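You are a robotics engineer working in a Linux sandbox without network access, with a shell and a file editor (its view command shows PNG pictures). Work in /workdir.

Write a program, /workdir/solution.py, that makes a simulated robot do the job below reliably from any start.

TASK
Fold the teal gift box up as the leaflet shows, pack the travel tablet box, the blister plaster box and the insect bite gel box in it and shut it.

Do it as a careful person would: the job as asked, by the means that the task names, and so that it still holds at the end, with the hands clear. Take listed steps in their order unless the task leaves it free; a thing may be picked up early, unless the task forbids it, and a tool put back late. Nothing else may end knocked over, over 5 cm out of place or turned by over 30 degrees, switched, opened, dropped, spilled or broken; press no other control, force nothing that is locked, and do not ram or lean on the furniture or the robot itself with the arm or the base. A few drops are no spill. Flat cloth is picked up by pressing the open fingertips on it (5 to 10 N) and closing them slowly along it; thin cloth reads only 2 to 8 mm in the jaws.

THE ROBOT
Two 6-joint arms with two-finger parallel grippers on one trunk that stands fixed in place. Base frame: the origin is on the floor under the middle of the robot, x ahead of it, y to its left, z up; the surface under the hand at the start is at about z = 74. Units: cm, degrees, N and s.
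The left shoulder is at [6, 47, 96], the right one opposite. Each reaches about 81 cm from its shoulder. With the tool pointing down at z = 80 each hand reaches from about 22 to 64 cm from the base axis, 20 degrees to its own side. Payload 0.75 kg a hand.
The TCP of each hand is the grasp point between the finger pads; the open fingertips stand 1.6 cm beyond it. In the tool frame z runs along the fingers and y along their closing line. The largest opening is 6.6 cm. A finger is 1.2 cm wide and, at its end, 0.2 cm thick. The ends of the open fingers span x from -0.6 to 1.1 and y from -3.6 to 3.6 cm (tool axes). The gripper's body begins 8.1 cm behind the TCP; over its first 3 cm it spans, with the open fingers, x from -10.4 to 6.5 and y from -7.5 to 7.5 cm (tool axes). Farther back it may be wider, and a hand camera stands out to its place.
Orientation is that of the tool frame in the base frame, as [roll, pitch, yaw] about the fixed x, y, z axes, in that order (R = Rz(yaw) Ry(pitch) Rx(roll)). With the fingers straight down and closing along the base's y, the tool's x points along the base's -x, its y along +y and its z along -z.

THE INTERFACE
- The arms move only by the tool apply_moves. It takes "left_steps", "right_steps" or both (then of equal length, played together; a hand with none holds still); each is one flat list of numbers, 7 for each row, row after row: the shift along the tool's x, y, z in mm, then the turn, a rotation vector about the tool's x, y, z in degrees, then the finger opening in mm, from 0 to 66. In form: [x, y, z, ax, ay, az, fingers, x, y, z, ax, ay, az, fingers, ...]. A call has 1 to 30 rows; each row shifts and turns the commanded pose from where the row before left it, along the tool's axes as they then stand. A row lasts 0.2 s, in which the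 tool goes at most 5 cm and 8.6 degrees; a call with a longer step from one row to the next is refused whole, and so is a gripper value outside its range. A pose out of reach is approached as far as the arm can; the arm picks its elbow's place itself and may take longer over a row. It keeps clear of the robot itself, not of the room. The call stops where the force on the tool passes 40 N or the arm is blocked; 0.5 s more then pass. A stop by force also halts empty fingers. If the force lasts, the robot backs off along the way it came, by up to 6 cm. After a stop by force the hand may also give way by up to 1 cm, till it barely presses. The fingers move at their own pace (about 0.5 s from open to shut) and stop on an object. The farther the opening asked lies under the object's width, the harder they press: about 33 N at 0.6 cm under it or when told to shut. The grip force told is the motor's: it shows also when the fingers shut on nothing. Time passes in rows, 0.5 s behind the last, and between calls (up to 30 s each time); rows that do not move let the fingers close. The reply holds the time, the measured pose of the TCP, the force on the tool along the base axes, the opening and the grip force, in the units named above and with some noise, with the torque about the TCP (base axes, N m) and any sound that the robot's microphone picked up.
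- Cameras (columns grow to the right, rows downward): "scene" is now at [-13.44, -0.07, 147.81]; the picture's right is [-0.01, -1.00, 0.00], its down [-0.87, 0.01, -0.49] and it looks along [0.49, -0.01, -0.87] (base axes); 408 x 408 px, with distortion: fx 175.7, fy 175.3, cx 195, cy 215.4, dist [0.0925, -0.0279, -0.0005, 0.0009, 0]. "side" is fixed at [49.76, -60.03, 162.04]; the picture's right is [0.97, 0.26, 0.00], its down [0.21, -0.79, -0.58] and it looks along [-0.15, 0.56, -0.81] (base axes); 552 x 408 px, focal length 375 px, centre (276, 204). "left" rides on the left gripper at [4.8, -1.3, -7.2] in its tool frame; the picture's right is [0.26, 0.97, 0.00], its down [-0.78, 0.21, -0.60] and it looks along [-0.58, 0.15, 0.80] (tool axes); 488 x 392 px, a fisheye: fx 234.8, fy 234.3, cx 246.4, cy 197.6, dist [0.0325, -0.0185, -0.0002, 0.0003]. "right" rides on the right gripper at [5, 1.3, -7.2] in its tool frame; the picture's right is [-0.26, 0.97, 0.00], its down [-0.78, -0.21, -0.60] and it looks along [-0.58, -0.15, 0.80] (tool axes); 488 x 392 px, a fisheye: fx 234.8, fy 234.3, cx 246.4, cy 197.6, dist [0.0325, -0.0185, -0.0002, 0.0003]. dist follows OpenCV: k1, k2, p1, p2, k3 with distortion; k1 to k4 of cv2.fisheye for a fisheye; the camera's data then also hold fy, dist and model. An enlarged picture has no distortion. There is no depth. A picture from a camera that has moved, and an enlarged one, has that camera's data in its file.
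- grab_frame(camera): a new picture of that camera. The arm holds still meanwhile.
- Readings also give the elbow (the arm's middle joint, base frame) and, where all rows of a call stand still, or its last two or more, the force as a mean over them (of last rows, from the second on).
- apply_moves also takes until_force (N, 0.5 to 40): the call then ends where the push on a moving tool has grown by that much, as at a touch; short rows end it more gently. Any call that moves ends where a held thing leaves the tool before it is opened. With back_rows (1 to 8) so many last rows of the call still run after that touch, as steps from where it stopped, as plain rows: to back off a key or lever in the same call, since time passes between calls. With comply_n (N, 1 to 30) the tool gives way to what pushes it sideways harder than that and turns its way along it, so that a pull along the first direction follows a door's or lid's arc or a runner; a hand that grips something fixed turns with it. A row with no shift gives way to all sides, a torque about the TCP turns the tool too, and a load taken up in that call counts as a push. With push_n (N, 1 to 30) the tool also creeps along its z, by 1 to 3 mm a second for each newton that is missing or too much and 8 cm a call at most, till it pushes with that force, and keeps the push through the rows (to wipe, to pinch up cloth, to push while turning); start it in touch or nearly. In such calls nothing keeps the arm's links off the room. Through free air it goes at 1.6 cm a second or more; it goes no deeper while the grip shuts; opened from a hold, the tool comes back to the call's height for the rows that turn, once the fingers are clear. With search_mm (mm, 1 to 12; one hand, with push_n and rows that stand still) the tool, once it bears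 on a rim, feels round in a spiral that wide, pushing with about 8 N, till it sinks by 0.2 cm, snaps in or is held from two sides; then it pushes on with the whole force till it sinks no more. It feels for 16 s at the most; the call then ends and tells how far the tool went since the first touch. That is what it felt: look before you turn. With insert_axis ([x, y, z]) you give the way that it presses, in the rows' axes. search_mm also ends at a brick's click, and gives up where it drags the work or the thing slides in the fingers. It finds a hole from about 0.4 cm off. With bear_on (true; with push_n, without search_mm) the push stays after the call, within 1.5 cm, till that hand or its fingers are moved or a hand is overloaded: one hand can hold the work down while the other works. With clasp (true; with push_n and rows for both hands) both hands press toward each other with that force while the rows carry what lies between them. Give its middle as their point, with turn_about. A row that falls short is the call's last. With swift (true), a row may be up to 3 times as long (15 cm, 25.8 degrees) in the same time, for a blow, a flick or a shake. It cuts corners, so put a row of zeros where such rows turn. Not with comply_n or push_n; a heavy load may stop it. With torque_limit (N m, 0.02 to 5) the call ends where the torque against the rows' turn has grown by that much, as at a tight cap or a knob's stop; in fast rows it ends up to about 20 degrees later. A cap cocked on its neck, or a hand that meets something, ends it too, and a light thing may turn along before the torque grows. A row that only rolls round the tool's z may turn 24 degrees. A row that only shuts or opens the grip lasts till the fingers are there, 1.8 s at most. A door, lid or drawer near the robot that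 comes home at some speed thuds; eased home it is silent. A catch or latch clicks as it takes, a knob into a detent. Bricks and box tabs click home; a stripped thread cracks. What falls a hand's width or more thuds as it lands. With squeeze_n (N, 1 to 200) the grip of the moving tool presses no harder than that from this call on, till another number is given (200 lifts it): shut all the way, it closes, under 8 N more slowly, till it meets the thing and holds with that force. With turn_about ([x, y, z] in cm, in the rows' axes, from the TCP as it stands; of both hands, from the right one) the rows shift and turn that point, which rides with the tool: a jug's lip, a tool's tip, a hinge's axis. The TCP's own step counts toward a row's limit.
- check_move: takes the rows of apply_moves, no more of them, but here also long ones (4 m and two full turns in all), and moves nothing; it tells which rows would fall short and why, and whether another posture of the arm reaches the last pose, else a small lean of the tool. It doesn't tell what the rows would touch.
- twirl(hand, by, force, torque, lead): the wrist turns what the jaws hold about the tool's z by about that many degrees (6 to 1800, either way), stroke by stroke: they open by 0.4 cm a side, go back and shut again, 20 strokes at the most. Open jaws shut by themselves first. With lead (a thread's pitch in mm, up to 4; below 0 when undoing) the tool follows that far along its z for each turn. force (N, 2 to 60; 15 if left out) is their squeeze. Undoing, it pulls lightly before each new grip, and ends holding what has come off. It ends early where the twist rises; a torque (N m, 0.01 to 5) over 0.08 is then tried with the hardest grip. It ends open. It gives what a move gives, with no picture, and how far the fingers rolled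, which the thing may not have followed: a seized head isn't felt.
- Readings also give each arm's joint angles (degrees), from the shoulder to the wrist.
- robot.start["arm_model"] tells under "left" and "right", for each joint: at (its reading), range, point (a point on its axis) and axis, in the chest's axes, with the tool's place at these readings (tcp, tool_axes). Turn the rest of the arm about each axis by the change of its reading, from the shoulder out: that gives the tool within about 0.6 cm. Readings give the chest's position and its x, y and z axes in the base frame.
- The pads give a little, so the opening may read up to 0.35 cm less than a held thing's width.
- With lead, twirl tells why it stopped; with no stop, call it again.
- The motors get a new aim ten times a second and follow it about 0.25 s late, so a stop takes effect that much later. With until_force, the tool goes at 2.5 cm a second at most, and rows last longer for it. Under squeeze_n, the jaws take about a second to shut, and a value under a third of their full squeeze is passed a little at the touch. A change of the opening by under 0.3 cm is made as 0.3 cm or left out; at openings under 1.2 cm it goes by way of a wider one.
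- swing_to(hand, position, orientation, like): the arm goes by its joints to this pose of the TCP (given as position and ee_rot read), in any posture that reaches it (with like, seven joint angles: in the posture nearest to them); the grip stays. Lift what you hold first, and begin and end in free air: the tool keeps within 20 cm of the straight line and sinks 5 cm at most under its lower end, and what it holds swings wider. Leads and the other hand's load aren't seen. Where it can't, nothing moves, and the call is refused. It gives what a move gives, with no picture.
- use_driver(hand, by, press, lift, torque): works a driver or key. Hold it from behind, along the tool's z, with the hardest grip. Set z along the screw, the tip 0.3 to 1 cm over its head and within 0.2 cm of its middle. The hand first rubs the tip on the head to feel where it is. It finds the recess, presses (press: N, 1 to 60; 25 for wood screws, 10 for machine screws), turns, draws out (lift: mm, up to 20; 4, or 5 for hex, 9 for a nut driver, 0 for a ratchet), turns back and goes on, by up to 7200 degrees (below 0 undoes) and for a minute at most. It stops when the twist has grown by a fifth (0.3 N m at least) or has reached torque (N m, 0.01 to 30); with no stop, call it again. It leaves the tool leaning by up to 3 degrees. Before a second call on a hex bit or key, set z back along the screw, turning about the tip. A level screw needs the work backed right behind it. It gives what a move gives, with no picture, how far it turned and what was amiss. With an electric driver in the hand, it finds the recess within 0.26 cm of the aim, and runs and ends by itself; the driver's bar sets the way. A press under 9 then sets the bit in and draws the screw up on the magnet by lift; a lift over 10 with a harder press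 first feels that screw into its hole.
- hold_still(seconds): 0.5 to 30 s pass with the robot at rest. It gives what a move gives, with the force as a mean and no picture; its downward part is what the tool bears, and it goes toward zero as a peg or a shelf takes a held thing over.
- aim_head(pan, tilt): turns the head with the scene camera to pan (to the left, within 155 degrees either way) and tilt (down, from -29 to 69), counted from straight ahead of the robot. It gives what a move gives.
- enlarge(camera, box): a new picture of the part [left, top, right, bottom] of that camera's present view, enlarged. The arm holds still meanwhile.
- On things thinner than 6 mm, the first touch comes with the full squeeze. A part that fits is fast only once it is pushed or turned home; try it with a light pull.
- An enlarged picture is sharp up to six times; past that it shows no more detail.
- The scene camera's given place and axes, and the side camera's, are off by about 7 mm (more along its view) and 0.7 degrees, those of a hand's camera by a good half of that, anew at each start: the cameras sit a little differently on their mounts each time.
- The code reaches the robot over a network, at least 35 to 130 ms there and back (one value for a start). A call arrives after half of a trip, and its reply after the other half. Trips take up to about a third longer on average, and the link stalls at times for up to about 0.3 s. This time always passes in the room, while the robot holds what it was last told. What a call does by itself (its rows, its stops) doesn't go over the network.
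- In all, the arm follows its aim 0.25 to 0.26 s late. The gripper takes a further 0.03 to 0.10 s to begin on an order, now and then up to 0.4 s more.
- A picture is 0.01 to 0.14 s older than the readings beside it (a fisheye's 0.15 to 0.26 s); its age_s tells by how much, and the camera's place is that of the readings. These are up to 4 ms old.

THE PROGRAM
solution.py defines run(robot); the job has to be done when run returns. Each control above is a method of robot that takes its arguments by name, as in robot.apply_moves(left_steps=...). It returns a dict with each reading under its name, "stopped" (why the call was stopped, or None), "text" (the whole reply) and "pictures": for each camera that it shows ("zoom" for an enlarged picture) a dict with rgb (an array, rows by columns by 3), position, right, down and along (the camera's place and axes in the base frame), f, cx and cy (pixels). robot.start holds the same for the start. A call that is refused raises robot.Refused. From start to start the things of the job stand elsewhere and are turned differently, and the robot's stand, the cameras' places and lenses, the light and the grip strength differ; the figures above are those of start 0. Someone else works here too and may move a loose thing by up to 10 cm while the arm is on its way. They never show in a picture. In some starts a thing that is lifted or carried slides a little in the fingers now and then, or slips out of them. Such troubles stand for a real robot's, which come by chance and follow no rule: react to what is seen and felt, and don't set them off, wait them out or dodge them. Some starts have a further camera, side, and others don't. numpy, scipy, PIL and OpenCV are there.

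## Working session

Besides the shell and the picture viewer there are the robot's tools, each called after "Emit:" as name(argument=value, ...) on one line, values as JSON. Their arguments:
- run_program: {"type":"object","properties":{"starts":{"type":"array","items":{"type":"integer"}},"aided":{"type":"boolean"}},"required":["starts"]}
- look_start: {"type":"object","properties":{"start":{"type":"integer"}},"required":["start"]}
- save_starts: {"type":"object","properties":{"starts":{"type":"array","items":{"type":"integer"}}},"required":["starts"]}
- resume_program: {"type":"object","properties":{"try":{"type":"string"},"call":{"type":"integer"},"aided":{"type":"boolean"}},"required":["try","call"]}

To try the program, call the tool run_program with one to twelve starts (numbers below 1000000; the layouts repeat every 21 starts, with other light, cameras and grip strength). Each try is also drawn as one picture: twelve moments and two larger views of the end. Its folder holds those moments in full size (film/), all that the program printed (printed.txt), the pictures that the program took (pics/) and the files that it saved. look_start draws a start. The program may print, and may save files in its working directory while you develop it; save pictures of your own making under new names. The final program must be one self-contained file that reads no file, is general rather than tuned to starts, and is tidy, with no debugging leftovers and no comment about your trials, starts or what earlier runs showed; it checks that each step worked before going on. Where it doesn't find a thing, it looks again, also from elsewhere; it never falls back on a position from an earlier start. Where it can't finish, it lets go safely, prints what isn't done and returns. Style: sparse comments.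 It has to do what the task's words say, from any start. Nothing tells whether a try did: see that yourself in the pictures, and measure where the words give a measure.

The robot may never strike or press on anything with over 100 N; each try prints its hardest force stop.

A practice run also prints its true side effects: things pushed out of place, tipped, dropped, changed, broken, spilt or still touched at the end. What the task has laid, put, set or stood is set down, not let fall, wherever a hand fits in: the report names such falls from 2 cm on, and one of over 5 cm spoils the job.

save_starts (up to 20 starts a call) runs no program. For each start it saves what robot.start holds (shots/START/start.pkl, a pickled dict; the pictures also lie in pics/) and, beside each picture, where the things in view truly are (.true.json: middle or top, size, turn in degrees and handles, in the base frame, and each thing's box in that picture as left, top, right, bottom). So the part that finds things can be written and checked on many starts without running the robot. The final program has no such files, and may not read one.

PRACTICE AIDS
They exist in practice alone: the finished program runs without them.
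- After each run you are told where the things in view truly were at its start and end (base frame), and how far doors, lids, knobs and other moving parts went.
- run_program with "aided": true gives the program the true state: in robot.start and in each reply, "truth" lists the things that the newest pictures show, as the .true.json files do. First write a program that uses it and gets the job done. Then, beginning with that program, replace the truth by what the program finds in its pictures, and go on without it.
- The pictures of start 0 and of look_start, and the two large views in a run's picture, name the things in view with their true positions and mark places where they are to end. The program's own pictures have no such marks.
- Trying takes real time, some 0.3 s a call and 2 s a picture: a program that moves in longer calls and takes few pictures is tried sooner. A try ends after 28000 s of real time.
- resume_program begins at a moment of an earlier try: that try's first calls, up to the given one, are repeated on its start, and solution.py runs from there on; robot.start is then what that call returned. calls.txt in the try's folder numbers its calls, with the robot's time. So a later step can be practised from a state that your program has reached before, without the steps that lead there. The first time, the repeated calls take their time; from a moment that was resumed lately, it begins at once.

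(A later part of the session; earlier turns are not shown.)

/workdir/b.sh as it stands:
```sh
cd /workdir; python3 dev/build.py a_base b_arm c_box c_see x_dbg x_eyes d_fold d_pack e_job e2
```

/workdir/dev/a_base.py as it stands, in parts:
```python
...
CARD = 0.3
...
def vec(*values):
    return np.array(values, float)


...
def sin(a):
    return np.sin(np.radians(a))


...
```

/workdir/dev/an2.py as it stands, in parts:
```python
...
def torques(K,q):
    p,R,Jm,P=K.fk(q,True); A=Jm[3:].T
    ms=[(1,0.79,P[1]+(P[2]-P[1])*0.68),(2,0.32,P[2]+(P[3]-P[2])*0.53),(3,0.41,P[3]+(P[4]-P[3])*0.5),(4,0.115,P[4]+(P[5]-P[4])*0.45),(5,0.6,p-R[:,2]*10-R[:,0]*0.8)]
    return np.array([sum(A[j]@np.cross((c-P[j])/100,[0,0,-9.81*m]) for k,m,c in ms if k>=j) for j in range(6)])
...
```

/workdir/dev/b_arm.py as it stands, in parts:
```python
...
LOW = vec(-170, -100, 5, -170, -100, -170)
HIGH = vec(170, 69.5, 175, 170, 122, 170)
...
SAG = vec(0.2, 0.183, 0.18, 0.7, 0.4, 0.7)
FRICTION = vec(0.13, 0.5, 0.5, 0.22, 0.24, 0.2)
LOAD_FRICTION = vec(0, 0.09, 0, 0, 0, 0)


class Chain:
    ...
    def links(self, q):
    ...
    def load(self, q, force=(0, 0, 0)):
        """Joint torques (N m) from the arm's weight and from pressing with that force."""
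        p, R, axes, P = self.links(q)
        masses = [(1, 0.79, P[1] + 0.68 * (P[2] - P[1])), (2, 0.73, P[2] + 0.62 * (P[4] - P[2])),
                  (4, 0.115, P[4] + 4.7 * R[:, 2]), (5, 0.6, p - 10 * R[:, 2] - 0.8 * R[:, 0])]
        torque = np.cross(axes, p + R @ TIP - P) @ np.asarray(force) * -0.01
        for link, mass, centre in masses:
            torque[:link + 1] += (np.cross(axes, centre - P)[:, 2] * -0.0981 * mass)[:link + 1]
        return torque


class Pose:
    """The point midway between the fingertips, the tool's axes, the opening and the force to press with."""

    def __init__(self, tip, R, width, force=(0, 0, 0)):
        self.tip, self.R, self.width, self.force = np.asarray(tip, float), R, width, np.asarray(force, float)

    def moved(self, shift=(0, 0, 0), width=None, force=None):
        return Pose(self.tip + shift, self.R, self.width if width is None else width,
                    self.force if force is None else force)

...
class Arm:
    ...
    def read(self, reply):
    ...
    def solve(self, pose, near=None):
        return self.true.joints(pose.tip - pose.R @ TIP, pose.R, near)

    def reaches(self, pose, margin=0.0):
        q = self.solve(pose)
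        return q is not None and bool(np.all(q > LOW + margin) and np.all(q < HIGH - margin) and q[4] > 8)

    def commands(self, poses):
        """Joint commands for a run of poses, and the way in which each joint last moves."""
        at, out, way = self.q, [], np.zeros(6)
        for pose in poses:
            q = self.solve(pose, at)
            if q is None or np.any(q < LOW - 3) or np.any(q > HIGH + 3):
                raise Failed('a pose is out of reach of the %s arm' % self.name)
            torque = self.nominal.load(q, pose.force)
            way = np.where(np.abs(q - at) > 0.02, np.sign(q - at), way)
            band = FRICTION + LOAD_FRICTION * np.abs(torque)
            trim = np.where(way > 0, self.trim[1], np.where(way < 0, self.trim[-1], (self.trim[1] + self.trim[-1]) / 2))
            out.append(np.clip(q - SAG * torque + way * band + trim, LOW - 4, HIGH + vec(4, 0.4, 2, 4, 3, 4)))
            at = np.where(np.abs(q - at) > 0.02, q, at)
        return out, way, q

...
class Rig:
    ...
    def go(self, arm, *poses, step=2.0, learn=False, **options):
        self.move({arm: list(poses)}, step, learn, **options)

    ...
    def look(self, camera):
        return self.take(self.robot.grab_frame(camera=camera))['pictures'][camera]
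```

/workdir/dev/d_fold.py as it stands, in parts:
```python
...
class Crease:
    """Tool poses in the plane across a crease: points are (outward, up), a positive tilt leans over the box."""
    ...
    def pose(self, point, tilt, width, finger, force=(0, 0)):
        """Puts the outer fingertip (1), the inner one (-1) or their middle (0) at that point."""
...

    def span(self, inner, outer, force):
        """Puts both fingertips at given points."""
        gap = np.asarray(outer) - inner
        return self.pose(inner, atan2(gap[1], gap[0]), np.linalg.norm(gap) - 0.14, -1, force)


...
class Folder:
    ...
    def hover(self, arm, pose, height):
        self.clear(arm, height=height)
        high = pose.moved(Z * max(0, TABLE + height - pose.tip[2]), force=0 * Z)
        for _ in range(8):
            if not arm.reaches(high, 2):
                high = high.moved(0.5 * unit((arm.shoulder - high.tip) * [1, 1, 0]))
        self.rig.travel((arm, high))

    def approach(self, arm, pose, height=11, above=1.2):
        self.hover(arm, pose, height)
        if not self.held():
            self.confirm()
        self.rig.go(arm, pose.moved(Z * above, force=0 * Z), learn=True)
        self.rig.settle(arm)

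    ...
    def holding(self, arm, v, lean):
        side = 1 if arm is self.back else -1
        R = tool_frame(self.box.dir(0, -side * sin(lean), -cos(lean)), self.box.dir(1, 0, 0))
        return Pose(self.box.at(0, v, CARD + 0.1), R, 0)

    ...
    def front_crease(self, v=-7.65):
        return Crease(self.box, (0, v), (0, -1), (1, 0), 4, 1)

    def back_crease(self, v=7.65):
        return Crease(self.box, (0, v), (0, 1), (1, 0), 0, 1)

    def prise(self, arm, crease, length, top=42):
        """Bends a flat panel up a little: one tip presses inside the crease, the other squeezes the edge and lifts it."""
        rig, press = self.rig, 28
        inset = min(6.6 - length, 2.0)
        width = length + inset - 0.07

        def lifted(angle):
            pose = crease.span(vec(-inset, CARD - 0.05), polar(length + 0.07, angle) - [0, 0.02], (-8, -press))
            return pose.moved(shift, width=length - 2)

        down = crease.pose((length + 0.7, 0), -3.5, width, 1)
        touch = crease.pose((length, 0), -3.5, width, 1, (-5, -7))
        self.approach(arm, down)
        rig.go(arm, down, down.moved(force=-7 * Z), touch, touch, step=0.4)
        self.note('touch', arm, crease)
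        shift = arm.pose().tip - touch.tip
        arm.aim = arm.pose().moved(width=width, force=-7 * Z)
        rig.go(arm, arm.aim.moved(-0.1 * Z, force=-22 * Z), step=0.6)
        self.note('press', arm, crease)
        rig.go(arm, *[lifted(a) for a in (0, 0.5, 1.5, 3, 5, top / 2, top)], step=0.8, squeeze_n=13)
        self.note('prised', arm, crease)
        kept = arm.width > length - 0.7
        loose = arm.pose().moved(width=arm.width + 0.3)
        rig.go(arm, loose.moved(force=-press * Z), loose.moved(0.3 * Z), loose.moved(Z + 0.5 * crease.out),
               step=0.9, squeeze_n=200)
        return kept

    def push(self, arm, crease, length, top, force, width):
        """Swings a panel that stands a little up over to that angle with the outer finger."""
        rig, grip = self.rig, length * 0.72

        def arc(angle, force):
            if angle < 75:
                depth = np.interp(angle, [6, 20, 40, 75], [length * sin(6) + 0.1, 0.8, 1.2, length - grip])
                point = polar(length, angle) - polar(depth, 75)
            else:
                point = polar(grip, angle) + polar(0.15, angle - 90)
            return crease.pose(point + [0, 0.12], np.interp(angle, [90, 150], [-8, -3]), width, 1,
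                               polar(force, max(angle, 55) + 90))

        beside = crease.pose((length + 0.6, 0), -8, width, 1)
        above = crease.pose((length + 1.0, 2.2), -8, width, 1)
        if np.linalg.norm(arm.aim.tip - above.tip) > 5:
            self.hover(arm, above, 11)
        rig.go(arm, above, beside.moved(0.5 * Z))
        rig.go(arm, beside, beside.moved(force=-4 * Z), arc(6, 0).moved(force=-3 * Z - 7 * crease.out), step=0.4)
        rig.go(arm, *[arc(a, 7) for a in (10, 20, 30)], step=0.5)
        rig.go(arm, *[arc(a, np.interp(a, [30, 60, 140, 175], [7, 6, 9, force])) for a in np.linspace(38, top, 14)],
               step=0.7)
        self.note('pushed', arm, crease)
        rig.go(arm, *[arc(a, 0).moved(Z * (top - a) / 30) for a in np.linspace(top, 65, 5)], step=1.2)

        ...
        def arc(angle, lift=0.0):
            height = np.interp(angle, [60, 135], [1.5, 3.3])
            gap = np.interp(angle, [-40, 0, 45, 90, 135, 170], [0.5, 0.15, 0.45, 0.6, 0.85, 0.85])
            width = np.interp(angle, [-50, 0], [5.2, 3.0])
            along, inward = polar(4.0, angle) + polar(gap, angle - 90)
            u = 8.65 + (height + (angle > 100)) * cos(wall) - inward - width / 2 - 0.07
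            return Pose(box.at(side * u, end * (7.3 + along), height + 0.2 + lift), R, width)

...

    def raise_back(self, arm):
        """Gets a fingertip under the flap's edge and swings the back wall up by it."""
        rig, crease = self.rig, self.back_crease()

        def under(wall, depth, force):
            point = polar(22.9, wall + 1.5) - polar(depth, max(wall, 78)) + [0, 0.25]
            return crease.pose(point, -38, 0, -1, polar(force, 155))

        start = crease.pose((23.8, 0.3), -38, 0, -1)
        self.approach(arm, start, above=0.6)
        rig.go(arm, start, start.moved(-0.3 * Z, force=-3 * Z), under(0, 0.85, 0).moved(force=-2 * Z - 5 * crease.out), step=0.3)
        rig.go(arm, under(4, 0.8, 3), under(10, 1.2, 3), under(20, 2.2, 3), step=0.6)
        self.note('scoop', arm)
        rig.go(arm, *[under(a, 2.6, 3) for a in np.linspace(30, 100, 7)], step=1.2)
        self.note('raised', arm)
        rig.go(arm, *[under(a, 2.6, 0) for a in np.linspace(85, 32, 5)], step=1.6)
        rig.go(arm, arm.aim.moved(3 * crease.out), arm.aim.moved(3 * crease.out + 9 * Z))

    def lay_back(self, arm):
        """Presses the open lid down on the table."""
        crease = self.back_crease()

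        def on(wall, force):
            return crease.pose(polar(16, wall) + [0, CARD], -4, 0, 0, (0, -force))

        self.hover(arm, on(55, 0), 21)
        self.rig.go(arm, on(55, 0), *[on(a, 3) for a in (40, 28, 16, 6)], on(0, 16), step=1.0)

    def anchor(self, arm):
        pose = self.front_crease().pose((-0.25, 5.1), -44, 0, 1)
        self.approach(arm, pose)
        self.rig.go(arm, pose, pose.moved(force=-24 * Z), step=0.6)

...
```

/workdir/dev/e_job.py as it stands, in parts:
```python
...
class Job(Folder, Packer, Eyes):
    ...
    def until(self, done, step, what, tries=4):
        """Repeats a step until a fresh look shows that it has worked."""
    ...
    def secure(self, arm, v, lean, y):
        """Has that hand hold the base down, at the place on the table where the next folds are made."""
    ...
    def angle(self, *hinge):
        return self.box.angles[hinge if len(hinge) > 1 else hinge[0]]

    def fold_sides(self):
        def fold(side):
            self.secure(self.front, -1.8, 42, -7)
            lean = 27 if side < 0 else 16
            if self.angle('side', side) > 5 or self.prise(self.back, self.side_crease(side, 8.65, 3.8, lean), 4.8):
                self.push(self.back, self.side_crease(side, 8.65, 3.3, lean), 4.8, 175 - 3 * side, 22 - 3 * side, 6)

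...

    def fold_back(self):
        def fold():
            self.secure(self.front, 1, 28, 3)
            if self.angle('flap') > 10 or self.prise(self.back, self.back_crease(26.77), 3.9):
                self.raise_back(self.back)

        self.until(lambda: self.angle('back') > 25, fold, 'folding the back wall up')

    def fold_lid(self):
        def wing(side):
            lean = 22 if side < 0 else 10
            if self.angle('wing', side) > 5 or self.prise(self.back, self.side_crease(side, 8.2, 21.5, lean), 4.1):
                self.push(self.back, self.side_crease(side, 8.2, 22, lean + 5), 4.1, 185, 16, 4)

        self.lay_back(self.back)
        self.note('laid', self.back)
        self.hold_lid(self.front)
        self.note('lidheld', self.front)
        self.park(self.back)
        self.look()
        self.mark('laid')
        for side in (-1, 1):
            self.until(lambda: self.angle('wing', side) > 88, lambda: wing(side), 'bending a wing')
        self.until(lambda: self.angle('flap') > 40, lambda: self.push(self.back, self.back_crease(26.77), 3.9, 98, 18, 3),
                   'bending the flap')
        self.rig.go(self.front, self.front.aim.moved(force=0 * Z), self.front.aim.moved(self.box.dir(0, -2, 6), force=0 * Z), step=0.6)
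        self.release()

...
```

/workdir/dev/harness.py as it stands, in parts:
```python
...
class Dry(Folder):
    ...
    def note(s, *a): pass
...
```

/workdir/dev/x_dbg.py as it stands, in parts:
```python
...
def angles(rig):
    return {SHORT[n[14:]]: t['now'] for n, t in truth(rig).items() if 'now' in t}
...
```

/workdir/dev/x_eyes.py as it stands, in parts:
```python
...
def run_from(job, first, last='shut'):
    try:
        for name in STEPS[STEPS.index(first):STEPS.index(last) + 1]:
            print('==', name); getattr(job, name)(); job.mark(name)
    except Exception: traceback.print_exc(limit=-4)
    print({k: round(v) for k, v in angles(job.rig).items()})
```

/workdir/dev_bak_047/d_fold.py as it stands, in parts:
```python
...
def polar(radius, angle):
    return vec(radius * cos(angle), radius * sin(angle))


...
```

Emit:
resume_program(try="050_start2", call=75, aided=true)

```text
start 2: the program ran to its end; ended at 670 s after 252 calls; force stops 6, the hardest at 48 N; side effects: travel box is still touched; picture: runs/051_start2/film.png
truly, at the start (base frame, cm): teal gift box middle [46.1, -2.9, 74.1], turned -172.0 degrees; travel tablet box middle [46.4, 24.7, 74.9], turned -97.0 degrees; teal gift box inside top [46.1, -3.1, 74.3], turned -172.0 degrees; blister plaster box middle [56.5, 35.1, 74.8], turned 12.0 degrees; insect bite gel box middle [62.9, -39.7, 75.0], turned 103.0 degrees; teal gift box inner wall middle [43.9, 12.4, 74.1], turned to 0.0 degrees (shut 90.0, open 0.0); teal gift box wall top middle [44.3, 9.8, 74.1], turned to -0.0 degrees (shut 90.0, open 0.0); teal gift box front wall middle [44.7, 7.1, 74.1], turned to -0.0 degrees (shut 90.0, open 0.0); teal gift box right front ear middle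 [33.7, 5.7, 74.1], turned to -0.0 degrees (shut 90.0, open 0.0); teal gift box left front ear middle [55.6, 8.8, 74.1], turned to -0.0 degrees (shut 90.0, open 0.0); teal gift box right back ear middle [36.5, -14.4, 74.1], turned to 0.0 degrees (shut 90.0, open 0.0); teal gift box right side middle [35.1, -4.4, 74.1], turned to 0.0 degrees (shut 90.0, open 0.0); teal gift box right lid wing middle [38.9, -24.0, 74.1], turned to 0.0 degrees (shut 90.0, open 0.0); teal gift box back wall middle [47.4, -12.9, 74.1], turned to -0.0 degrees (shut 90.0, open 0.0); teal gift box left side middle [57.0, -1.4, 74.1], turned to 0.0 degrees (shut 90.0, open 0.0); teal gift box lid middle [48.8, -22.4, 74.1], turned to 0.0 degrees (shut 90.0, open 0.0)
truly, at the end (base frame, cm): teal gift box middle [42.3, 2.7, 74.1], turned 175.0 degrees; travel tablet box middle [43.9, 32.1, 74.9], turned 0.0 degrees; teal gift box inside top [42.3, 2.6, 74.3], turned 175.0 degrees; blister plaster box middle [56.5, 35.1, 74.8], turned 12.0 degrees; insect bite gel box middle [61.8, -40.1, 75.0], turned -180.0 degrees; teal gift box inner wall middle [42.9, 9.7, 76.7], turned to 97.9 degrees (shut 90.0, open 0.0); teal gift box front wall middle [43.0, 10.4, 76.6], turned to 89.5 degrees (shut 90.0, open 0.0); teal gift box left side middle [50.9, 1.9, 76.6], turned to 88.9 degrees (shut 90.0, open 0.0); teal gift box wall top middle [42.9, 10.1, 79.0], turned to 81.2 degrees (shut 90.0, open 0.0); teal gift box left back ear middle [47.6, -5.1, 76.6], turned to 91.1 degrees (shut 90.0, open 0.0); teal gift box left front ear middle [48.7, 9.5, 76.6], turned to 89.6 degrees (shut 90.0, open 0.0); teal gift box right side middle [33.6, 3.5, 76.6], turned to 88.8 degrees (shut 90.0, open 0.0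); teal gift box right back ear middle [35.6, -4.0, 76.6], turned to 90.3 degrees (shut 90.0, open 0.0); teal gift box back wall middle [41.3, -7.3, 74.3], turned to 3.1 degrees (shut 90.0, open 0.0); teal gift box right front ear middle [37.2, 10.6, 76.6], turned to 89.6 degrees (shut 90.0, open 0.0); teal gift box lid flap middle [39.7, -24.4, 80.8], turned to 19.0 degrees (shut 90.0, open 0.0)
truly, parts that move: teal gift box inner wall turns from 90 (shut) to 0 (open) degrees: 0 at the start, 0 to 109 on the way, 97.9 at the end; teal gift box wall top turns from 90 (shut) to 0 (open) degrees: -0 at the start, -0 to 98.2 on the way, 81.2 at the end; teal gift box front wall turns from 90 (shut) to 0 (open) degrees: -0 at the start, -0.1 to 90.6 on the way, 89.5 at the end; teal gift box right front ear turns from 90 (shut) to 0 (open) degrees: -0 at the start, -39.3 to 172 on the way, 89.6 at the end; teal gift box left front ear turns from 90 (shut) to 0 (open) degrees: -0 at the start, -71.4 to 164.6 on the way, 89.6 at the end; teal gift box right back ear turns from 90 (shut) to 0 (open) degrees: 0 at the start, -39.2 to 169.6 on the way, 90.3 at the end; teal gift box right side turns from 90 (shut) to 0 (open) degrees: 0 at the start, 0 to 149.3 on the way, 88.8 at the end; teal gift box right lid wing turns from 90 (shut) to 0 (open) degrees: 0 at the start, 0 to 0.1 on the way, 0 at the end
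.1] (-0.93,1.73)(0.16,1.59) w=0.96 g=27 F=[ 14 -14  -3]
seat     IW=100 WT=80 box[0.0 -0.1 0.1] (-0.83,1.58)(0.15,1.58) w=0.84 g=24 F=[-9 11  7] heard: click, click
seat     FW=90 IW=99 WT=81 box[0.0 -0.1 0.1] (-0.85,1.48)(0.19,1.60) w=0.91 g=26 F=[-7 10 17]
STOP stopped in row 2 (left hand): the force on the tool passed its limit at 40 N (the readings are from after the stop); the commanded pose is now the measured one FW=90 IW=98 box[0.0 -0.1 0.1]
look22    box[0.0 0.0 0.0]
CHECKPOINT fold_front call 252
== fold_back
look23    box[0.0 0.0 0.0]
look24    box[0.0 0.0 0.0]
touch     box[0.0 0.0 -0.1] (-1.26,0.36)(4.89,0.07) w=6.02 g=5 F=[-12 -14  16]
press     box[0.0 0.0 -0.1] (-1.26,0.36)(4.89,0.08) w=6.02 g=4 F=[ 5  5 27]
prised    box[-0.0 0.0 -0.1] (-0.52,0.34)(1.36,1.18) w=1.92 g=1 F=[-4 -2 11]
look25    box[0.0 0.0 0.0]
touch     box[-0.0 0.0 0.1] (-1.28,0.33)(4.80,0.05) w=5.95 g=5 F=[-17 -17  20]
press     box[-0.0 -0.0 0.1] (-1.25,0.35)(4.83,0.07) w=5.95 g=4 F=[ 5  5 27]
prised   FL=31 box[-0.0 -0.0 0.1] (-0.72,0.34)(3.27,2.22) w=4.27 g=10 F=[-11 -13  24]
STOP stopped in row 2 (right hand): the force on the tool passed its limit at 48 N (the readings are from after the stop); the commanded pose is now the measured one FL=10 box[0.0 -0.0 0.1]
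look26    box[0.0 0.0 0.0]
touch     box[-0.0 0.0 0.1] (-1.50,0.38)(4.70,0.08) w=6.07 g=5 F=[-18 -17  19]
press     box[-0.0 0.0 0.1] (-1.31,0.32)(4.75,0.04) w=5.93 g=0 F=[ 1  2 24]
prised   FL=42 box[-0.0 0.0 0.1] (-0.54,0.36)(3.18,2.13) w=3.98 g=11 F=[-12 -15  25]
scoop    BW=4 FL=37 box[0.0 -0.0 0.2] F=[-3 -6 -8] e=[-0.32  0.34 -0.03]
raised   BW=3 LID=17 box[-0.0 -0.0 0.4] F=[-11 -12  -2] e=[-0.03 -0.22 -0.  ]
look27   FL=19 box[0.0 0.0 0.0]
scoop     box[-0.0 0.0 -0.2] F=[-3 -1 -8] e=[-0.31  0.03  0.1 ]
raised   LID=18 box[-0.0 0.0 -0.2] F=[-10 -12   0] e=[ 0.21 -0.14  0.13]
look28    box[0.0 0.0 0.0]
Traceback (most recent call last):
  File "solution.py", line 650, in run_from
    print('==', name); getattr(job, name)(); job.mark(name)
                       ~~~~~~~~~~~~~~~~~~^^
  File "solution.py", line 1201, in fold_back
    self.until(lambda: self.angle('back') > 25, fold, 'folding the back wall up')
    ~~~~~~~~~~^^^^^^^^^^^^^^^^^^^^^^^^^^^^^^^^^^^^^^^^^^^^^^^^^^^^^^^^^^^^^^^^^^^
  File "solution.py", line 1095, in until
    raise Failed(what)
<run_path>.Failed: folding the back wall up
{'IW': 98, 'FW': 90, 'LS': 89, 'WT': 81, 'lbe': 91, 'lfe': 90, 'RS': 89, 'rbe': 90, 'BW': 3, 'rfe': 90, 'FL': 19}
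```

```bash
cd /workdir && cut -c1-140 runs/051_start2/printed.txt | head -75
```

```text
== fold_sides
look7     box[0.0 0.0 0.0]
look8     box[0.0 0.0 0.0]
touch     box[-0.0 0.0 0.0] (-1.71,0.60)(4.95,0.23) w=6.53 g=2 F=[22  9  0]
press     box[-0.0 0.0 0.0] (-1.64,0.58)(4.95,0.25) w=6.46 g=0 F=[-10  -7  19]
STOP stopped in row 5 (left hand): the force on the tool passed its limit at 40 N (the readings are from after the stop); the commanded pose
look9     box[0.0 0.0 0.0]
touch     box[0.0 0.0 0.0] (-1.42,0.58)(5.19,0.26) w=6.48 g=2 F=[19  7  1]
press     box[0.0 0.0 0.0] (-1.30,0.50)(5.20,0.24) w=6.36 g=0 F=[ 8  3 23]
STOP stopped in row 22 (left hand): the force on the tool passed its limit at 40 N (the readings are from after the stop); the commanded pos
look10    box[0.0 0.0 0.0]
pushed   LS=149 lbe=-34 lfe=-34 box[0.0 -0.0 -0.0] (-8.73,2.14)(-2.52,2.07) w=6.07 g=0 F=[ 5  0 33]
look11   LS=81 lbe=-30 lfe=-30 box[0.0 0.0 0.0]
pushed   LS=159 lbe=-64 lfe=-71 box[-0.0 -0.0 0.1] (-8.89,1.70)(-2.73,1.56) w=6.02 g=0 F=[ 1 -6 35]
look12   LS=88 lbe=-33 lfe=-35 box[0.0 0.0 0.0]
touch     box[0.0 0.0 0.0] (-1.68,0.34)(4.78,-0.03) w=6.34 g=0 F=[-9 -6  7]
press     box[0.0 0.0 0.0] (-1.71,0.30)(4.80,-0.09) w=6.38 g=0 F=[ 4  6 18]
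prised   RS=41 box[-0.0 -0.0 0.0] (-1.51,0.35)(3.56,3.08) w=5.62 g=11 F=[-6  1 26]
STOP stopped in row 19 (right hand): the force on the tool passed its limit at 40 N (the readings are from after the stop); the commanded po
look13   RS=79 rbe=-11 rfe=-11 box[0.0 0.0 0.0]
STOP stopped in row 19 (right hand): the force on the tool passed its limit at 40 N (the readings are from after the stop); the commanded po
look14   RS=85 rbe=-18 rfe=-18 box[0.0 0.0 0.0]
CHECKPOINT fold_sides call 156
== fold_ears
ear      LS=82 lbe=171 box[-0.0 -0.0 0.0] F=[-13  -9   3] e=[ 0.24  0.02 -0.35]
look15   lbe=92 box[0.0 0.0 0.0]
ear      RS=75 rbe=170 box[0.0 0.0 0.0] F=[10  8 -6] e=[-0.1   0.24 -0.33]
look16   rbe=91 box[0.0 0.0 0.0]
CHECKPOINT ears1 call 180
look17    box[0.0 0.0 0.0]
look18    box[0.0 0.0 0.0]
look19    box[0.0 0.0 0.0]
ear      LS=71 lfe=165 box[0.0 -0.0 -0.1] F=[-20  14   2] e=[ 0.32 -0.17 -0.43]
look20   lfe=88 box[0.0 0.0 0.0]
ear      RS=69 rfe=172 box[0.0 0.0 0.0] F=[12 -9 -5] e=[-0.2  -0.1  -0.13]
look21   rfe=93 box[0.0 0.0 0.0]
CHECKPOINT ears-1 call 214
CHECKPOINT fold_ears call 214
== fold_front
nudge    LS=92 box[0.0 -0.0 0.3] (-4.50,3.01)(0.27,3.70) w=4.68 g=3 F=[ 22 -14  -8]
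nudge    LS=89 RS=92 rfe=91 box[0.1 -0.1 0.3] (-4.63,2.82)(0.08,3.53) w=4.63 g=2 F=[-15  12   4]
touch    RS=85 box[0.1 -0.1 0.2] (-1.47,0.36)(5.15,0.03) w=6.48 g=3 F=[-6 11 11]
press     box[0.1 -0.1 0.2] (-1.35,0.34)(5.14,0.03) w=6.36 g=0 F=[ 7 -6 20]
prised   IW=32 WT=10 box[0.1 -0.1 0.2] (-0.61,0.32)(3.39,3.22) w=4.8 g=11 F=[-11  22  24]
edge     FW=23 IW=34 WT=19 box[0.1 -0.1 0.3] F=[-2  6 -2] e=[-0.1  -0.34  0.08]
raised   FW=91 IW=34 RS=86 WT=69 lfe=90 rfe=96 box[0.1 -0.1 0.3] F=[-10   8  10] e=[ 0.11 -0.45 -0.43]
tuck     IW=53 LS=90 RS=90 WT=98 rfe=91 box[0.1 -0.1 0.3] (-2.74,1.53)(0.23,1.68) w=2.83 g=1 F=[-11  14   6]
lift     IW=78 LS=89 RS=89 WT=84 rfe=90 box[0.1 -0.1 0.1] (-1.92,1.60)(0.16,1.68) w=1.94 g=29 F=[ 7 -9 -3]
lift     IW=108 LS=88 WT=72 box[0.0 -0.1 -0.1] (-0.84,1.68)(0.14,1.64) w=0.84 g=24 F=[ 10 -11  -2]
lift     IW=109 WT=71 box[0.0 -0.1 -0.1] (-0.93,1.73)(0.16,1.59) w=0.96 g=27 F=[ 14 -14  -3]
seat     IW=100 WT=80 box[0.0 -0.1 0.1] (-0.83,1.58)(0.15,1.58) w=0.84 g=24 F=[-9 11  7] heard: click, click
seat     FW=90 IW=99 WT=81 box[0.0 -0.1 0.1] (-0.85,1.48)(0.19,1.60) w=0.91 g=26 F=[-7 10 17]
STOP stopped in row 2 (left hand): the force on the tool passed its limit at 40 N (the readings are from after the stop); the commanded pose
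look22    box[0.0 0.0 0.0]
CHECKPOINT fold_front call 252
== fold_back
look23    box[0.0 0.0 0.0]
look24    box[0.0 0.0 0.0]
touch     box[0.0 0.0 -0.1] (-1.26,0.36)(4.89,0.07) w=6.02 g=5 F=[-12 -14  16]
press     box[0.0 0.0 -0.1] (-1.26,0.36)(4.89,0.08) w=6.02 g=4 F=[ 5  5 27]
prised    box[-0.0 0.0 -0.1] (-0.52,0.34)(1.36,1.18) w=1.92 g=1 F=[-4 -2 11]
look25    box[0.0 0.0 0.0]
touch     box[-0.0 0.0 0.1] (-1.28,0.33)(4.80,0.05) w=5.95 g=5 F=[-17 -17  20]
press     box[-0.0 -0.0 0.1] (-1.25,0.35)(4.83,0.07) w=5.95 g=4 F=[ 5  5 27]
prised   FL=31 box[-0.0 -0.0 0.1] (-0.72,0.34)(3.27,2.22) w=4.27 g=10 F=[-11 -13  24]
STOP stopped in row 2 (right hand): the force on the tool passed its limit at 48 N (the readings are from after the stop); the commanded pos
look26    box[0.0 0.0 0.0]
touch     box[-0.0 0.0 0.1] (-1.50,0.38)(4.70,0.08) w=6.07 g=5 F=[-18 -17  19]
press     box[-0.0 0.0 0.1] (-1.31,0.32)(4.75,0.04) w=5.93 g=0 F=[ 1  2 24]
prised   FL=42 box[-0.0 0.0 0.1] (-0.54,0.36)(3.18,2.13) w=3.98 g=11 F=[-12 -15  25]
scoop    BW=4 FL=37 box[0.0 -0.0 0.2] F=[-3 -6 -8] e=[-0.32  0.34 -0.03]
raised   BW=3 LID=17 box[-0.0 -0.0 0.4] F=[-11 -12  -2] e=[-0.03 -0.22 -0.  ]
look27   FL=19 box[0.0 0.0 0.0]
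scoop     box[-0.0 0.0 -0.2] F=[-3 -1 -8] e=[-0.31  0.03  0.1 ]
raised   LID=18 box[-0.0 0.0 -0.2] F=[-10 -12   0] e=[ 0.21 -0.14  0.13]
```

```bash
cd /workdir && ls dev_bak_047; grep -n "def lift_lid" -A32 dev_bak_047/d_fold.py; grep -n "def raise_back" -A28 dev_bak_047/d_fold.py;  cut -c1-160 runs/044_start7/printed.txt | head -40
```

```text
a_base.py
an1.py
an2.py
an3.py
an4.py
an5.py
an6.py
b_arm.py
build.py
c_see.py
d_fold.py
d_job0.py
e1.py
e2.py
exp1.py
fit0.py
h1.py
h2.py
h3.py
h4.py
h5.py
h6.py
harness.py
kin.py
off.py
x_dbg.py
267:    def lift_lid(self, arm, top=62, flap=50):
268-        """Takes the flap and lifts the lid's end off the table."""
269-        rig, crease = self.rig, self.back_crease()
270-
271-        def pinch(angle, width):
272-            return crease.pose(polar(19.12, angle) + polar(2.3, angle + flap) + [0, 0.15], angle * 1.1 + flap - 90, width, 0,
273-                               polar(7 * (angle > 0), angle + 20))
274-
275-        start = pinch(0, 2)
276-        self.approach(arm, start.moved(-3 * start.R[:, 2]), above=0.3)
277-        rig.go(arm, start, pinch(0, 0), pinch(0, 0), step=0.5)
278-        self.note('pinched', arm)
279-        rig.go(arm, *[pinch(a, 0) for a in np.linspace(5, top, 6)], step=1.2)
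280-        self.note('lifted', arm)
281-        rig.go(arm, *[pinch(a, 0) for a in np.linspace(top, 0.53 * (top - 19) + 3, 4)], step=1.5)
282-        loose = arm.aim.moved(width=3, force=0 * Z)
283-        rig.go(arm, loose, loose, loose.moved(-4 * loose.R[:, 2]))
284-
285-    def on_lid(self, wall, force=0, off=0.0):
286-        """The pose of a shut hand against the lid's end."""
287-        point = polar(19.12, wall) + [off, 0.15] + polar(0.15, wall - 45) - polar(1.8, min(wall, 90) if wall > 78 else 78)
288-        return self.back_crease().pose(np.maximum(point, [-99, 0.3]), -38, 0, -1, polar(force, 168))
289-
290-    def over_back(self, lid, force=0, backing=0):
291-        """One fingertip on the lid, the other behind the back wall."""
292-        inner = vec(0, 4.95) + polar(4.6, 90 + lid) + polar(0.15, lid)
293-        if lid < 45:
294-            span = polar(np.interp(lid, [0, 45], [3, 5.6]), -38)
295-        else:
296-            span = vec(np.interp(lid, [45, 58], [1.1, 0.15]), np.interp(lid, [45, 58], [4.8, 4.1])) - inner
297-        return self.back_crease().pose(inner, atan2(span[1], span[0]), np.linalg.norm(span) - 0.14, -1,
298-                                       polar(force, 180 + min(lid + 15, 90)) - [backing, 0])
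299-
ear      IW=98 lbe=172 box[-0.2 -0.0 0.8] F=[-21 -16   5] e=[ 0.42  0.02 -0.3 ]
rest     lbe=92 box[-0.2 -0.0 0.8]
ear      RS=89 rbe=172 box[-0.0 0.0 -0.3] F=[15 12 -7] e=[-0.84  0.42  0.02]
rest     rbe=92 box[-0.0 0.0 -0.4]
CHECKPOINT slid call 307
pinched  FL=90 IW=97 WT=82 box[0.0 -0.0 -0.0] F=[-4 -2  7] e=[ 0.08 -0.03  0.  ]
lifted   BW=34 FL=92 LID=10 box[0.0 -0.0 -0.2] F=[-19 -20  -4] e=[ 0.15  0.01 -0.19]
rest     BW=8 FL=90 LID=-1 box[0.0 -0.0 -0.2]
up8       box[0.0 0.0 0.0] F=[-9 -4  6] e=[ 0.19 -0.   -0.13]
up35     BW=28 LID=8 box[-0.0 -0.0 0.4] F=[-2 -3 -9] e=[ 0.2  -0.05  0.01]
up50     BW=38 LID=13 box[-0.0 -0.0 0.4] F=[ -2  -1 -10] e=[-0.03  0.02 -0.07]
up65     BW=54 box[-0.0 -0.0 0.4] F=[-12  -8  -1] e=[ 0.07 -0.05 -0.01]
up80     BW=70 LID=11 box[-0.0 -0.0 0.4] F=[-11  -9   0] e=[ 0.06  0.01 -0.02]
up92     BW=83 LID=11 box[-0.0 -0.0 0.4] F=[-13 -11   0] e=[-0.11 -0.    0.14]
rest     BW=34 LID=0 box[-0.0 -0.0 0.4] F=[3 2 6] e=[ 0.03 -0.15 -0.03]
free      box[-0.0 -0.1 0.3]
CHECKPOINT back call 329
anchor    box[-0.0 -0.0 0.1] F=[-7  4 21] e=[ 0.01 -0.13  0.03]
up50     BW=47 LID=2 box[-0.0 0.0 0.0] F=[-1 -1 -8] e=[ 0.07 -0.02  0.18]
up65     BW=61 LID=4 box[-0.0 0.0 0.0] F=[-8 -6  1] e=[ 0.2  -0.13 -0.02]
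up80     BW=75 LID=6 box[-0.0 0.0 0.0] F=[-12  -9  -1] e=[-0.02 -0.05  0.07]
up91     BW=85 LID=7 box[-0.0 0.0 0.0] F=[-11 -11   1] e=[0.01 0.04 0.07]
lid12    BW=91 LID=12 box[-0.0 0.0 0.0] F=[-12 -12   1] e=[-0.09  0.04  0.01]
lid24    LID=24 box[-0.0 0.0 0.0] F=[-12 -13   2] e=[-0.03 -0.13  0.04]
lid36    LID=36 box[-0.0 0.0 0.0] F=[-13 -13   2] e=[-0.02 -0.12 -0.02]
lid46    LID=46 box[-0.0 0.0 0.0] F=[-13 -14   3] e=[-0.04 -0.06 -0.01]
lid54    LID=54 box[-0.0 0.0 0.0] F=[-11 -13   4] e=[ 0.01 -0.03  0.  ]
lid62    LID=62 box[-0.0 0.0 0.0] F=[ -9 -11   4] e=[-0.01  0.05 -0.02]
CHECKPOINT lid call 347
{'WT': 82.2, 'LID': 61.7, 'FW': 89.5, 'IW': 96.9, 'FL': 90.0, 'lw': 93.1, 'rw': 92.7, 'BW': 90.6, 'LS': 88.8, 'RS': 88.8, 'lbe': 91.7}
```

```bash
cd /workdir && python3 - <<'EOF'
p='dev/b_arm.py'; s=open(p).read()
s=s.replace("""            out.append(np.clip(q - SAG * torque + way * band + trim, LOW - 4, HIGH + vec(4, 0.4, 2, 4, 3, 4)))
""","""            weight = self.nominal.load(q)
            effort = weight - torque + way * band / SAG
            effort *= min(1, MOST_FORCE / max(self.nominal.felt(q, effort), 1))
            out.append(np.clip(q + SAG * (effort - weight) + trim, LOW - 4, HIGH + vec(4, 0.4, 2, 4, 3, 4)))
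""")
s=s.replace("""        return torque


class Pose""","""        return torque

    def felt(self, q, torque):
        \"\"\"The size of the force that the robot reckons from those motor torques.\"\"\"
        p, _, axes, P = self.links(q)
        J = np.hstack([np.cross(axes, p - P) / 100, axes])
        return np.linalg.norm(np.linalg.solve(J.T @ J + 1e-4 * np.eye(6), J.T @ torque)[:3])


class Pose""")
s=s.replace("LOAD_FRICTION = vec(0, 0.09, 0, 0, 0, 0)\n","LOAD_FRICTION = vec(0, 0.09, 0, 0, 0, 0)\nMOST_FORCE = 33\n")
open(p,'w').write(s)

p='dev/d_fold.py'; s=open(p).read()
a=s.index("    def prise("); b=s.index("    def push(")
s=s[:a]+'''    def prise(self, arm, crease, length, top=44):
        """Bends a flat panel up a little: one tip presses inside the crease, the other squeezes the edge and lifts it."""
        rig = self.rig
        down = crease.pose((length + 0.5, 0), -3.5, min(6.55, length + 2.4), 1)
        self.approach(arm, down)
        rig.go(arm, down, down.moved(force=-6 * Z), step=0.4)
        self.note('touch', arm, crease)
        arm.aim = arm.pose().moved(width=down.width, force=-6 * Z)
        inner = crease.tip(arm.aim, -1)
        rig.go(arm, arm.aim.moved(-0.1 * Z, force=-22 * Z), step=0.6)
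        self.note('press', arm, crease)

        def lifted(angle, gap):
            edge = polar(length + 0.07 + gap, angle) + [0, inner[1] - CARD]
            return crease.span(inner, edge, (-8, -28)).moved(width=length - 2)

        rig.go(arm, *[lifted(a, gap) for a, gap in zip((0.3, 0.6, 0.9, 1.2, 1.5, 3, 5, top / 2, top),
                                                       (0.4, 0.25, 0.1, 0, 0, 0, 0, 0, 0))], step=0.8, squeeze_n=13)
        self.note('prised', arm, crease)
        kept = arm.width > length - 0.7
        loose = arm.aim = arm.pose().moved(width=arm.width + 0.3, force=-20 * Z)
        rig.go(arm, loose, loose.moved(0.3 * Z, force=0 * Z), loose.moved(Z + 0.5 * crease.out, force=0 * Z),
               step=0.9, squeeze_n=200)
        return kept

'''+s[b:]
s=s.replace('''    def span(self, inner, outer, force):''','''    def tip(self, pose, finger):
        """Where a fingertip is in that pose."""
        across = pose.R[:, 1] * np.sign(pose.R[:, 1] @ self.out)
        point = pose.tip + finger * across * (pose.width / 2 + 0.07) - self.origin
        return vec(point @ self.out, point[2] - 0.49 * abs(sin(self.lean)))

    def span(self, inner, outer, force):''')
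s=s.replace('''        self.note('pushed', arm, crease)
''','''        for _ in range(strokes - 1):
            self.note('pushed', arm, crease)
            rig.go(arm, arc(top - 55, 3), arc(top - 35, 9), arc(top - 15, 12), arc(top, force), step=0.7)
        self.note('pushed', arm, crease)
''')
s=s.replace("def push(self, arm, crease, length, top, force, width):","def push(self, arm, crease, length, top, force, width, strokes=1):")
a=s.index("    def raise_back("); b=s.index("    def anchor(")
s=s[:a]+'''    def swing_back(self, arm, end):
        """Takes the flap, draws the back wall upright by it and lowers it to that slope."""
        rig, crease = self.rig, self.back_crease()
        start = self.box.angles['back'] + 0.75 * self.box.angles['lid']
        flap = np.clip(self.box.angles['flap'], 20, 70)

        def pinch(slope, width, pull=0):
            point = polar(19.12, slope) + polar(2.2, slope + flap) + [0, 0.15]
            return crease.pose(point, max(flap, 42) - 90 + min(slope, 75), width, 0, polar(pull, slope + 20))

        ready = pinch(start, 2.2 if flap < 35 else 4)
        self.approach(arm, ready.moved(-3 * ready.R[:, 2]), above=0.3)
        rig.go(arm, ready, *[pinch(start, 0)] * 3, step=0.5)
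        self.note('pinched', arm)
        for a in np.linspace(start + 5, 88, 5):
            rig.go(arm, pinch(a - 8, 0, 9), pinch(a, 0, 9), step=1.2)
            self.note('lifted', arm)
        rig.go(arm, *[pinch(a, 0, 3) for a in np.linspace(75, end, 7)], step=1.5)
        self.note('lowered', arm)

    def let_go(self, arm):
        loose = arm.aim.moved(width=2.2, force=0 * Z)
        self.rig.go(arm, loose, loose, loose.moved(-4 * loose.R[:, 2]))

'''+s[b:]
open(p,'w').write(s)
p='dev/e_job.py'; s=open(p).read()
s=s.replace("4.8, 175 - 3 * side, 22 - 3 * side, 6)","4.8, 175, 15, 6, 2)")
a=s.index("    def fold_back("); b=s.index("    def fold_lid(")
s=s[:a]+'''    def fold_back(self):
        def fold():
            self.secure(self.front, 1, 28, 3)
            if self.angle('flap') > 15 or self.prise(self.back, self.back_crease(26.77), 3.9, 60):
                self.look()
                self.swing_back(self.back, 36)
                self.let_go(self.back)

        self.until(lambda: self.angle('back') > 25, fold, 'folding the back wall up')

'''+s[b:]
s=s.replace("""        self.lay_back(self.back)
""","""        self.lay_back(self.back)
""")
open(p,'w').write(s)
p='dev/d_fold.py'; s=open(p).read()
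s=s.replace('''    def anchor(self''','''    def lay_back(self, arm):
        """Presses the open lid down on the table."""
        crease = self.back_crease()

        def on(wall, force):
            return crease.pose(polar(16, wall) + [0, CARD], -4, 0, 0, (0, -force))

        self.hover(arm, on(55, 0), 21)
        self.rig.go(arm, on(55, 0), *[on(a, 3) for a in (40, 28, 16, 6)], on(0, 16), step=1.0)

    def anchor(self''')
open(p,'w').write(s)
EOF
cat > dev/e2.py <<'EOF'
def run(robot):
    job = load('051_start2/fold_front', robot)
    run_from(job, 'fold_back')
EOF
sh b.sh
```

```text
(no output)
```

Emit:
resume_program(try="051_start2", call=252, aided=true)

```text
start 2: the program ran to its end; ended at 583 s after 33 calls; force stops 5, the hardest at 40 N; side effects: travel box is still touched; travel box flap is still touched; picture: runs/052_start2/film.png
truly, at the start (base frame, cm): teal gift box middle [46.1, -2.9, 74.1], turned -172.0 degrees; travel tablet box middle [46.4, 24.7, 74.9], turned -97.0 degrees; teal gift box inside top [46.1, -3.1, 74.3], turned -172.0 degrees; blister plaster box middle [56.5, 35.1, 74.8], turned 12.0 degrees; insect bite gel box middle [62.9, -39.7, 75.0], turned 103.0 degrees; teal gift box inner wall middle [43.9, 12.4, 74.1], turned to 0.0 degrees (shut 90.0, open 0.0); teal gift box wall top middle [44.3, 9.8, 74.1], turned to -0.0 degrees (shut 90.0, open 0.0); teal gift box front wall middle [44.7, 7.1, 74.1], turned to -0.0 degrees (shut 90.0, open 0.0); teal gift box right front ear middle [33.7, 5.7, 74.1], turned to -0.0 degrees (shut 90.0, open 0.0); teal gift box left front ear middle [55.6, 8.8, 74.1], turned to -0.0 degrees (shut 90.0, open 0.0); teal gift box right back ear middle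 [36.5, -14.4, 74.1], turned to 0.0 degrees (shut 90.0, open 0.0); teal gift box right side middle [35.1, -4.4, 74.1], turned to 0.0 degrees (shut 90.0, open 0.0); teal gift box right lid wing middle [38.9, -24.0, 74.1], turned to 0.0 degrees (shut 90.0, open 0.0); teal gift box back wall middle [47.4, -12.9, 74.1], turned to -0.0 degrees (shut 90.0, open 0.0); teal gift box left side middle [57.0, -1.4, 74.1], turned to 0.0 degrees (shut 90.0, open 0.0); teal gift box lid middle [48.8, -22.4, 74.1], turned to 0.0 degrees (shut 90.0, open 0.0)
truly, at the end (base frame, cm): teal gift box middle [42.3, 2.7, 74.1], turned 175.0 degrees; travel tablet box middle [43.9, 32.1, 74.9], turned 0.0 degrees; teal gift box inside top [42.3, 2.5, 74.3], turned 175.0 degrees; blister plaster box middle [56.5, 35.1, 74.8], turned 12.0 degrees; insect bite gel box middle [61.8, -40.1, 75.0], turned -180.0 degrees; teal gift box lid flap middle [41.0, -12.6, 93.2], turned to 40.2 degrees (shut 90.0, open 0.0); teal gift box inner wall middle [42.9, 9.6, 76.7], turned to 97.9 degrees (shut 90.0, open 0.0); teal gift box front wall middle [42.9, 10.3, 76.6], turned to 89.5 degrees (shut 90.0, open 0.0); teal gift box left side middle [50.9, 1.9, 76.6], turned to 88.9 degrees (shut 90.0, open 0.0); teal gift box wall top middle [42.9, 10.0, 79.0], turned to 81.2 degrees (shut 90.0, open 0.0); teal gift box back wall middle [41.5, -6.3, 76.1], turned to 55.2 degrees (shut 90.0, open 0.0); teal gift box left back ear middle [47.6, -5.1, 76.6], turned to 91.1 degrees (shut 90.0, open 0.0); teal gift box left front ear middle [48.7, 9.5, 76.6], turned to 89.6 degrees (shut 90.0, open 0.0); teal gift box right side middle [33.6, 3.4, 76.6], turned to 88.9 degrees (shut 90.0, open 0.0); teal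 gift box right back ear middle [35.7, -4.1, 76.6], turned to 90.3 degrees (shut 90.0, open 0.0); teal gift box right front ear middle [37.2, 10.5, 76.6], turned to 89.6 degrees (shut 90.0, open 0.0)
truly, parts that move: teal gift box inner wall turns from 90 (shut) to 0 (open) degrees: 0 at the start, 0 to 109 on the way, 97.9 at the end; teal gift box wall top turns from 90 (shut) to 0 (open) degrees: -0 at the start, -0 to 98.2 on the way, 81.2 at the end; teal gift box front wall turns from 90 (shut) to 0 (open) degrees: -0 at the start, -0.1 to 90.6 on the way, 89.5 at the end; teal gift box right front ear turns from 90 (shut) to 0 (open) degrees: -0 at the start, -39.3 to 172 on the way, 89.6 at the end; teal gift box left front ear turns from 90 (shut) to 0 (open) degrees: -0 at the start, -71.4 to 164.6 on the way, 89.6 at the end; teal gift box right back ear turns from 90 (shut) to 0 (open) degrees: 0 at the start, -39.2 to 169.6 on the way, 90.3 at the end; teal gift box right side turns from 90 (shut) to 0 (open) degrees: 0 at the start, 0 to 149.3 on the way, 88.9 at the end; teal gift box right lid wing turns from 90 (shut) to 0 (open) degrees: 0 at the start, 0 to 0.1 on the way, 0 at the end
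== fold_back
look23    box[0.0 0.0 0.0]
look24    box[0.0 0.0 0.0]
touch     box[-0.1 0.1 -0.2] (-2.05,0.45)(4.61,0.08) w=6.53 g=2 F=[-2  0 16]
press     box[-0.1 0.1 -0.2] (-2.02,0.43)(4.59,0.08) w=6.48 g=0 F=[ 6  4 23]
prised   FL=43 box[-0.1 -0.2 0.1] (-0.07,0.43)(2.80,2.83) w=3.6 g=12 F=[-14 -23  17]
look25   FL=17 box[0.0 0.0 0.0]
pinched  FL=20 box[-0.0 -0.0 0.2] F=[-11  -9  15] e=[-0.28  0.44  0.06]
lifted   FL=41 box[0.0 0.2 0.2] F=[-2  4 -7] e=[-0.25  0.14  0.1 ]
lifted   BW=15 box[0.1 0.3 0.4] F=[  1   4 -10] e=[-0.12 -0.    0.12]
lifted   BW=32 box[0.1 0.3 0.2] F=[-9 -8 -4] e=[ 0.02  0.14 -0.15]
lifted   BW=55 FL=40 box[0.1 0.3 0.2] F=[-16 -20  -9] e=[ 0.13 -0.01  0.01]
Traceback (most recent call last):
  File "solution.py", line 943, in swing_back
    rig.go(arm, pinch(a - 8, 0, 9), pinch(a, 0, 9), step=1.2)
    ~~~~~~^^^^^^^^^^^^^^^^^^^^^^^^^^^^^^^^^^^^^^^^^^^^^^^^^^^
  File "solution.py", line 318, in go
    self.move({arm: list(poses)}, step, learn, **options)
    ~~~~~~~~~^^^^^^^^^^^^^^^^^^^^^^^^^^^^^^^^^^^^^^^^^^^^
  File "solution.py", line 255, in move
    plans = {arm: arm.commands(run) for arm, run in runs.items()}
                  ~~~~~~~~~~~~^^^^^
  File "solution.py", line 192, in commands
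    raise Failed('a pose is out of reach of the %s arm' % self.name)
<run_path>.Failed: a pose is out of reach of the right arm
{'FL': 40, 'IW': 98, 'FW': 90, 'LS': 89, 'WT': 81, 'BW': 55, 'lbe': 91, 'lfe': 90, 'RS': 89, 'rbe': 90, 'rfe': 90}
```

```bash
cd /workdir && cut -c1-140 runs/052_start2/printed.txt | head -75
```

```text
== fold_back
look23    box[0.0 0.0 0.0]
look24    box[0.0 0.0 0.0]
touch     box[-0.1 0.1 -0.2] (-2.05,0.45)(4.61,0.08) w=6.53 g=2 F=[-2  0 16]
press     box[-0.1 0.1 -0.2] (-2.02,0.43)(4.59,0.08) w=6.48 g=0 F=[ 6  4 23]
prised   FL=43 box[-0.1 -0.2 0.1] (-0.07,0.43)(2.80,2.83) w=3.6 g=12 F=[-14 -23  17]
look25   FL=17 box[0.0 0.0 0.0]
pinched  FL=20 box[-0.0 -0.0 0.2] F=[-11  -9  15] e=[-0.28  0.44  0.06]
lifted   FL=41 box[0.0 0.2 0.2] F=[-2  4 -7] e=[-0.25  0.14  0.1 ]
lifted   BW=15 box[0.1 0.3 0.4] F=[  1   4 -10] e=[-0.12 -0.    0.12]
lifted   BW=32 box[0.1 0.3 0.2] F=[-9 -8 -4] e=[ 0.02  0.14 -0.15]
lifted   BW=55 FL=40 box[0.1 0.3 0.2] F=[-16 -20  -9] e=[ 0.13 -0.01  0.01]
Traceback (most recent call last):
  File "solution.py", line 943, in swing_back
    rig.go(arm, pinch(a - 8, 0, 9), pinch(a, 0, 9), step=1.2)
    ~~~~~~^^^^^^^^^^^^^^^^^^^^^^^^^^^^^^^^^^^^^^^^^^^^^^^^^^^
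  File "solution.py", line 318, in go
    self.move({arm: list(poses)}, step, learn, **options)
    ~~~~~~~~~^^^^^^^^^^^^^^^^^^^^^^^^^^^^^^^^^^^^^^^^^^^^
  File "solution.py", line 255, in move
    plans = {arm: arm.commands(run) for arm, run in runs.items()}
                  ~~~~~~~~~~~~^^^^^
  File "solution.py", line 192, in commands
    raise Failed('a pose is out of reach of the %s arm' % self.name)
<run_path>.Failed: a pose is out of reach of the right arm
{'FL': 40, 'IW': 98, 'FW': 90, 'LS': 89, 'WT': 81, 'BW': 55, 'lbe': 91, 'lfe': 90, 'RS': 89, 'rbe': 90, 'rfe': 90}
```

```bash
cd /workdir && cat > /tmp/t1.py <<'EOF'
exec(open('/workdir/dev/harness.py').read())
for cx,cy in ((42,3),(44.5,4),(42,-3),(44.5,-3)):
    j = Dry((cx, cy), 180); F, B = j.front, j.back
    print(cx,cy,'hold',F.solve(j.holding(F,1,28)), 'anchor', F.solve(j.front_crease().pose((-0.25, 5.1), -44, 0, 1)))
    for lean in (0,15,30):
        cr=Crease(j.box,(0,7.65),(0,1),(1,0),lean,1); out=f'  lean {lean}: '
        for slope in (0,50,60,70,80,88):
            pt=polar(19.12,slope)+polar(2.2,slope+30)
            ok=[t for t in range(-50,50,2) if B.reaches(cr.pose(pt,t,0,0),2)]
            out+=f' {slope}:{(min(ok),max(ok)) if ok else None}'
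        print(out)
EOF
python3 /tmp/t1.py
```

```text
42 3 hold [43.7 48.6 78.  33.4 38.1 19.8] anchor [ 31.7  34.1 105.5  75.5  34.8 -29.8]
  lean 0:  0:(-50, 48) 50:(-50, 44) 60:(-50, 34) 70:(-50, 22) 80:(-50, 10) 88:(-50, 2)
  lean 15:  0:(-50, 48) 50:(-50, 48) 60:(-50, 48) 70:(-50, 40) 80:(-50, 24) 88:(-50, 14)
  lean 30:  0:(-50, 48) 50:(-50, 48) 60:(-50, 48) 70:(-50, 48) 80:(-42, 44) 88:(-44, 30)
44.5 4 hold [40.9 50.6 73.9 32.6 41.1 18.7] anchor [ 28.8  36.1 101.2  71.1  37.3 -27. ]
  lean 0:  0:(-50, 48) 50:(-50, 36) 60:(-50, 24) 70:(-50, 12) 80:(-50, 2) 88:(-50, -6)
  lean 15:  0:(-50, 48) 50:(-50, 48) 60:(-50, 46) 70:(-50, 30) 80:(-50, 16) 88:(-50, 6)
  lean 30:  0:(-50, 48) 50:(-50, 48) 60:(-50, 48) 70:(-50, 48) 80:(-50, 34) 88:(-46, 22)
42 -3 hold [48.2 56.7 61.3 26.9 43.7 31.5] anchor [ 38.3  38.5  96.3  71.3  31.9 -19. ]
  lean 0:  0:(-50, 48) 50:(-50, 48) 60:(-50, 48) 70:(-50, 38) 80:(-50, 28) 88:(-50, 20)
  lean 15:  0:(-50, 48) 50:(-50, 48) 60:(-50, 48) 70:(-50, 48) 80:(-50, 46) 88:(-50, 36)
  lean 30:  0:(-50, 48) 50:(-50, 48) 60:(-50, 48) 70:(-50, 48) 80:(-50, 48) 88:(-50, 48)
44.5 -3 hold [46.3 60.6 53.1 25.8 48.2 32. ] anchor [ 36.4  41.2  90.5  66.5  34.3 -14.8]
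  lean 0:  0:(-50, 48) 50:(-50, 48) 60:(-50, 46) 70:(-50, 34) 80:(-50, 22) 88:(-50, 12)
  lean 15:  0:(-50, 48) 50:(-50, 48) 60:(-50, 48) 70:(-50, 48) 80:(-50, 42) 88:(-50, 30)
  lean 30:  0:(-50, 48) 50:(-50, 48) 60:(-50, 48) 70:(-50, 48) 80:(-50, 48) 88:(-50, 48)
```

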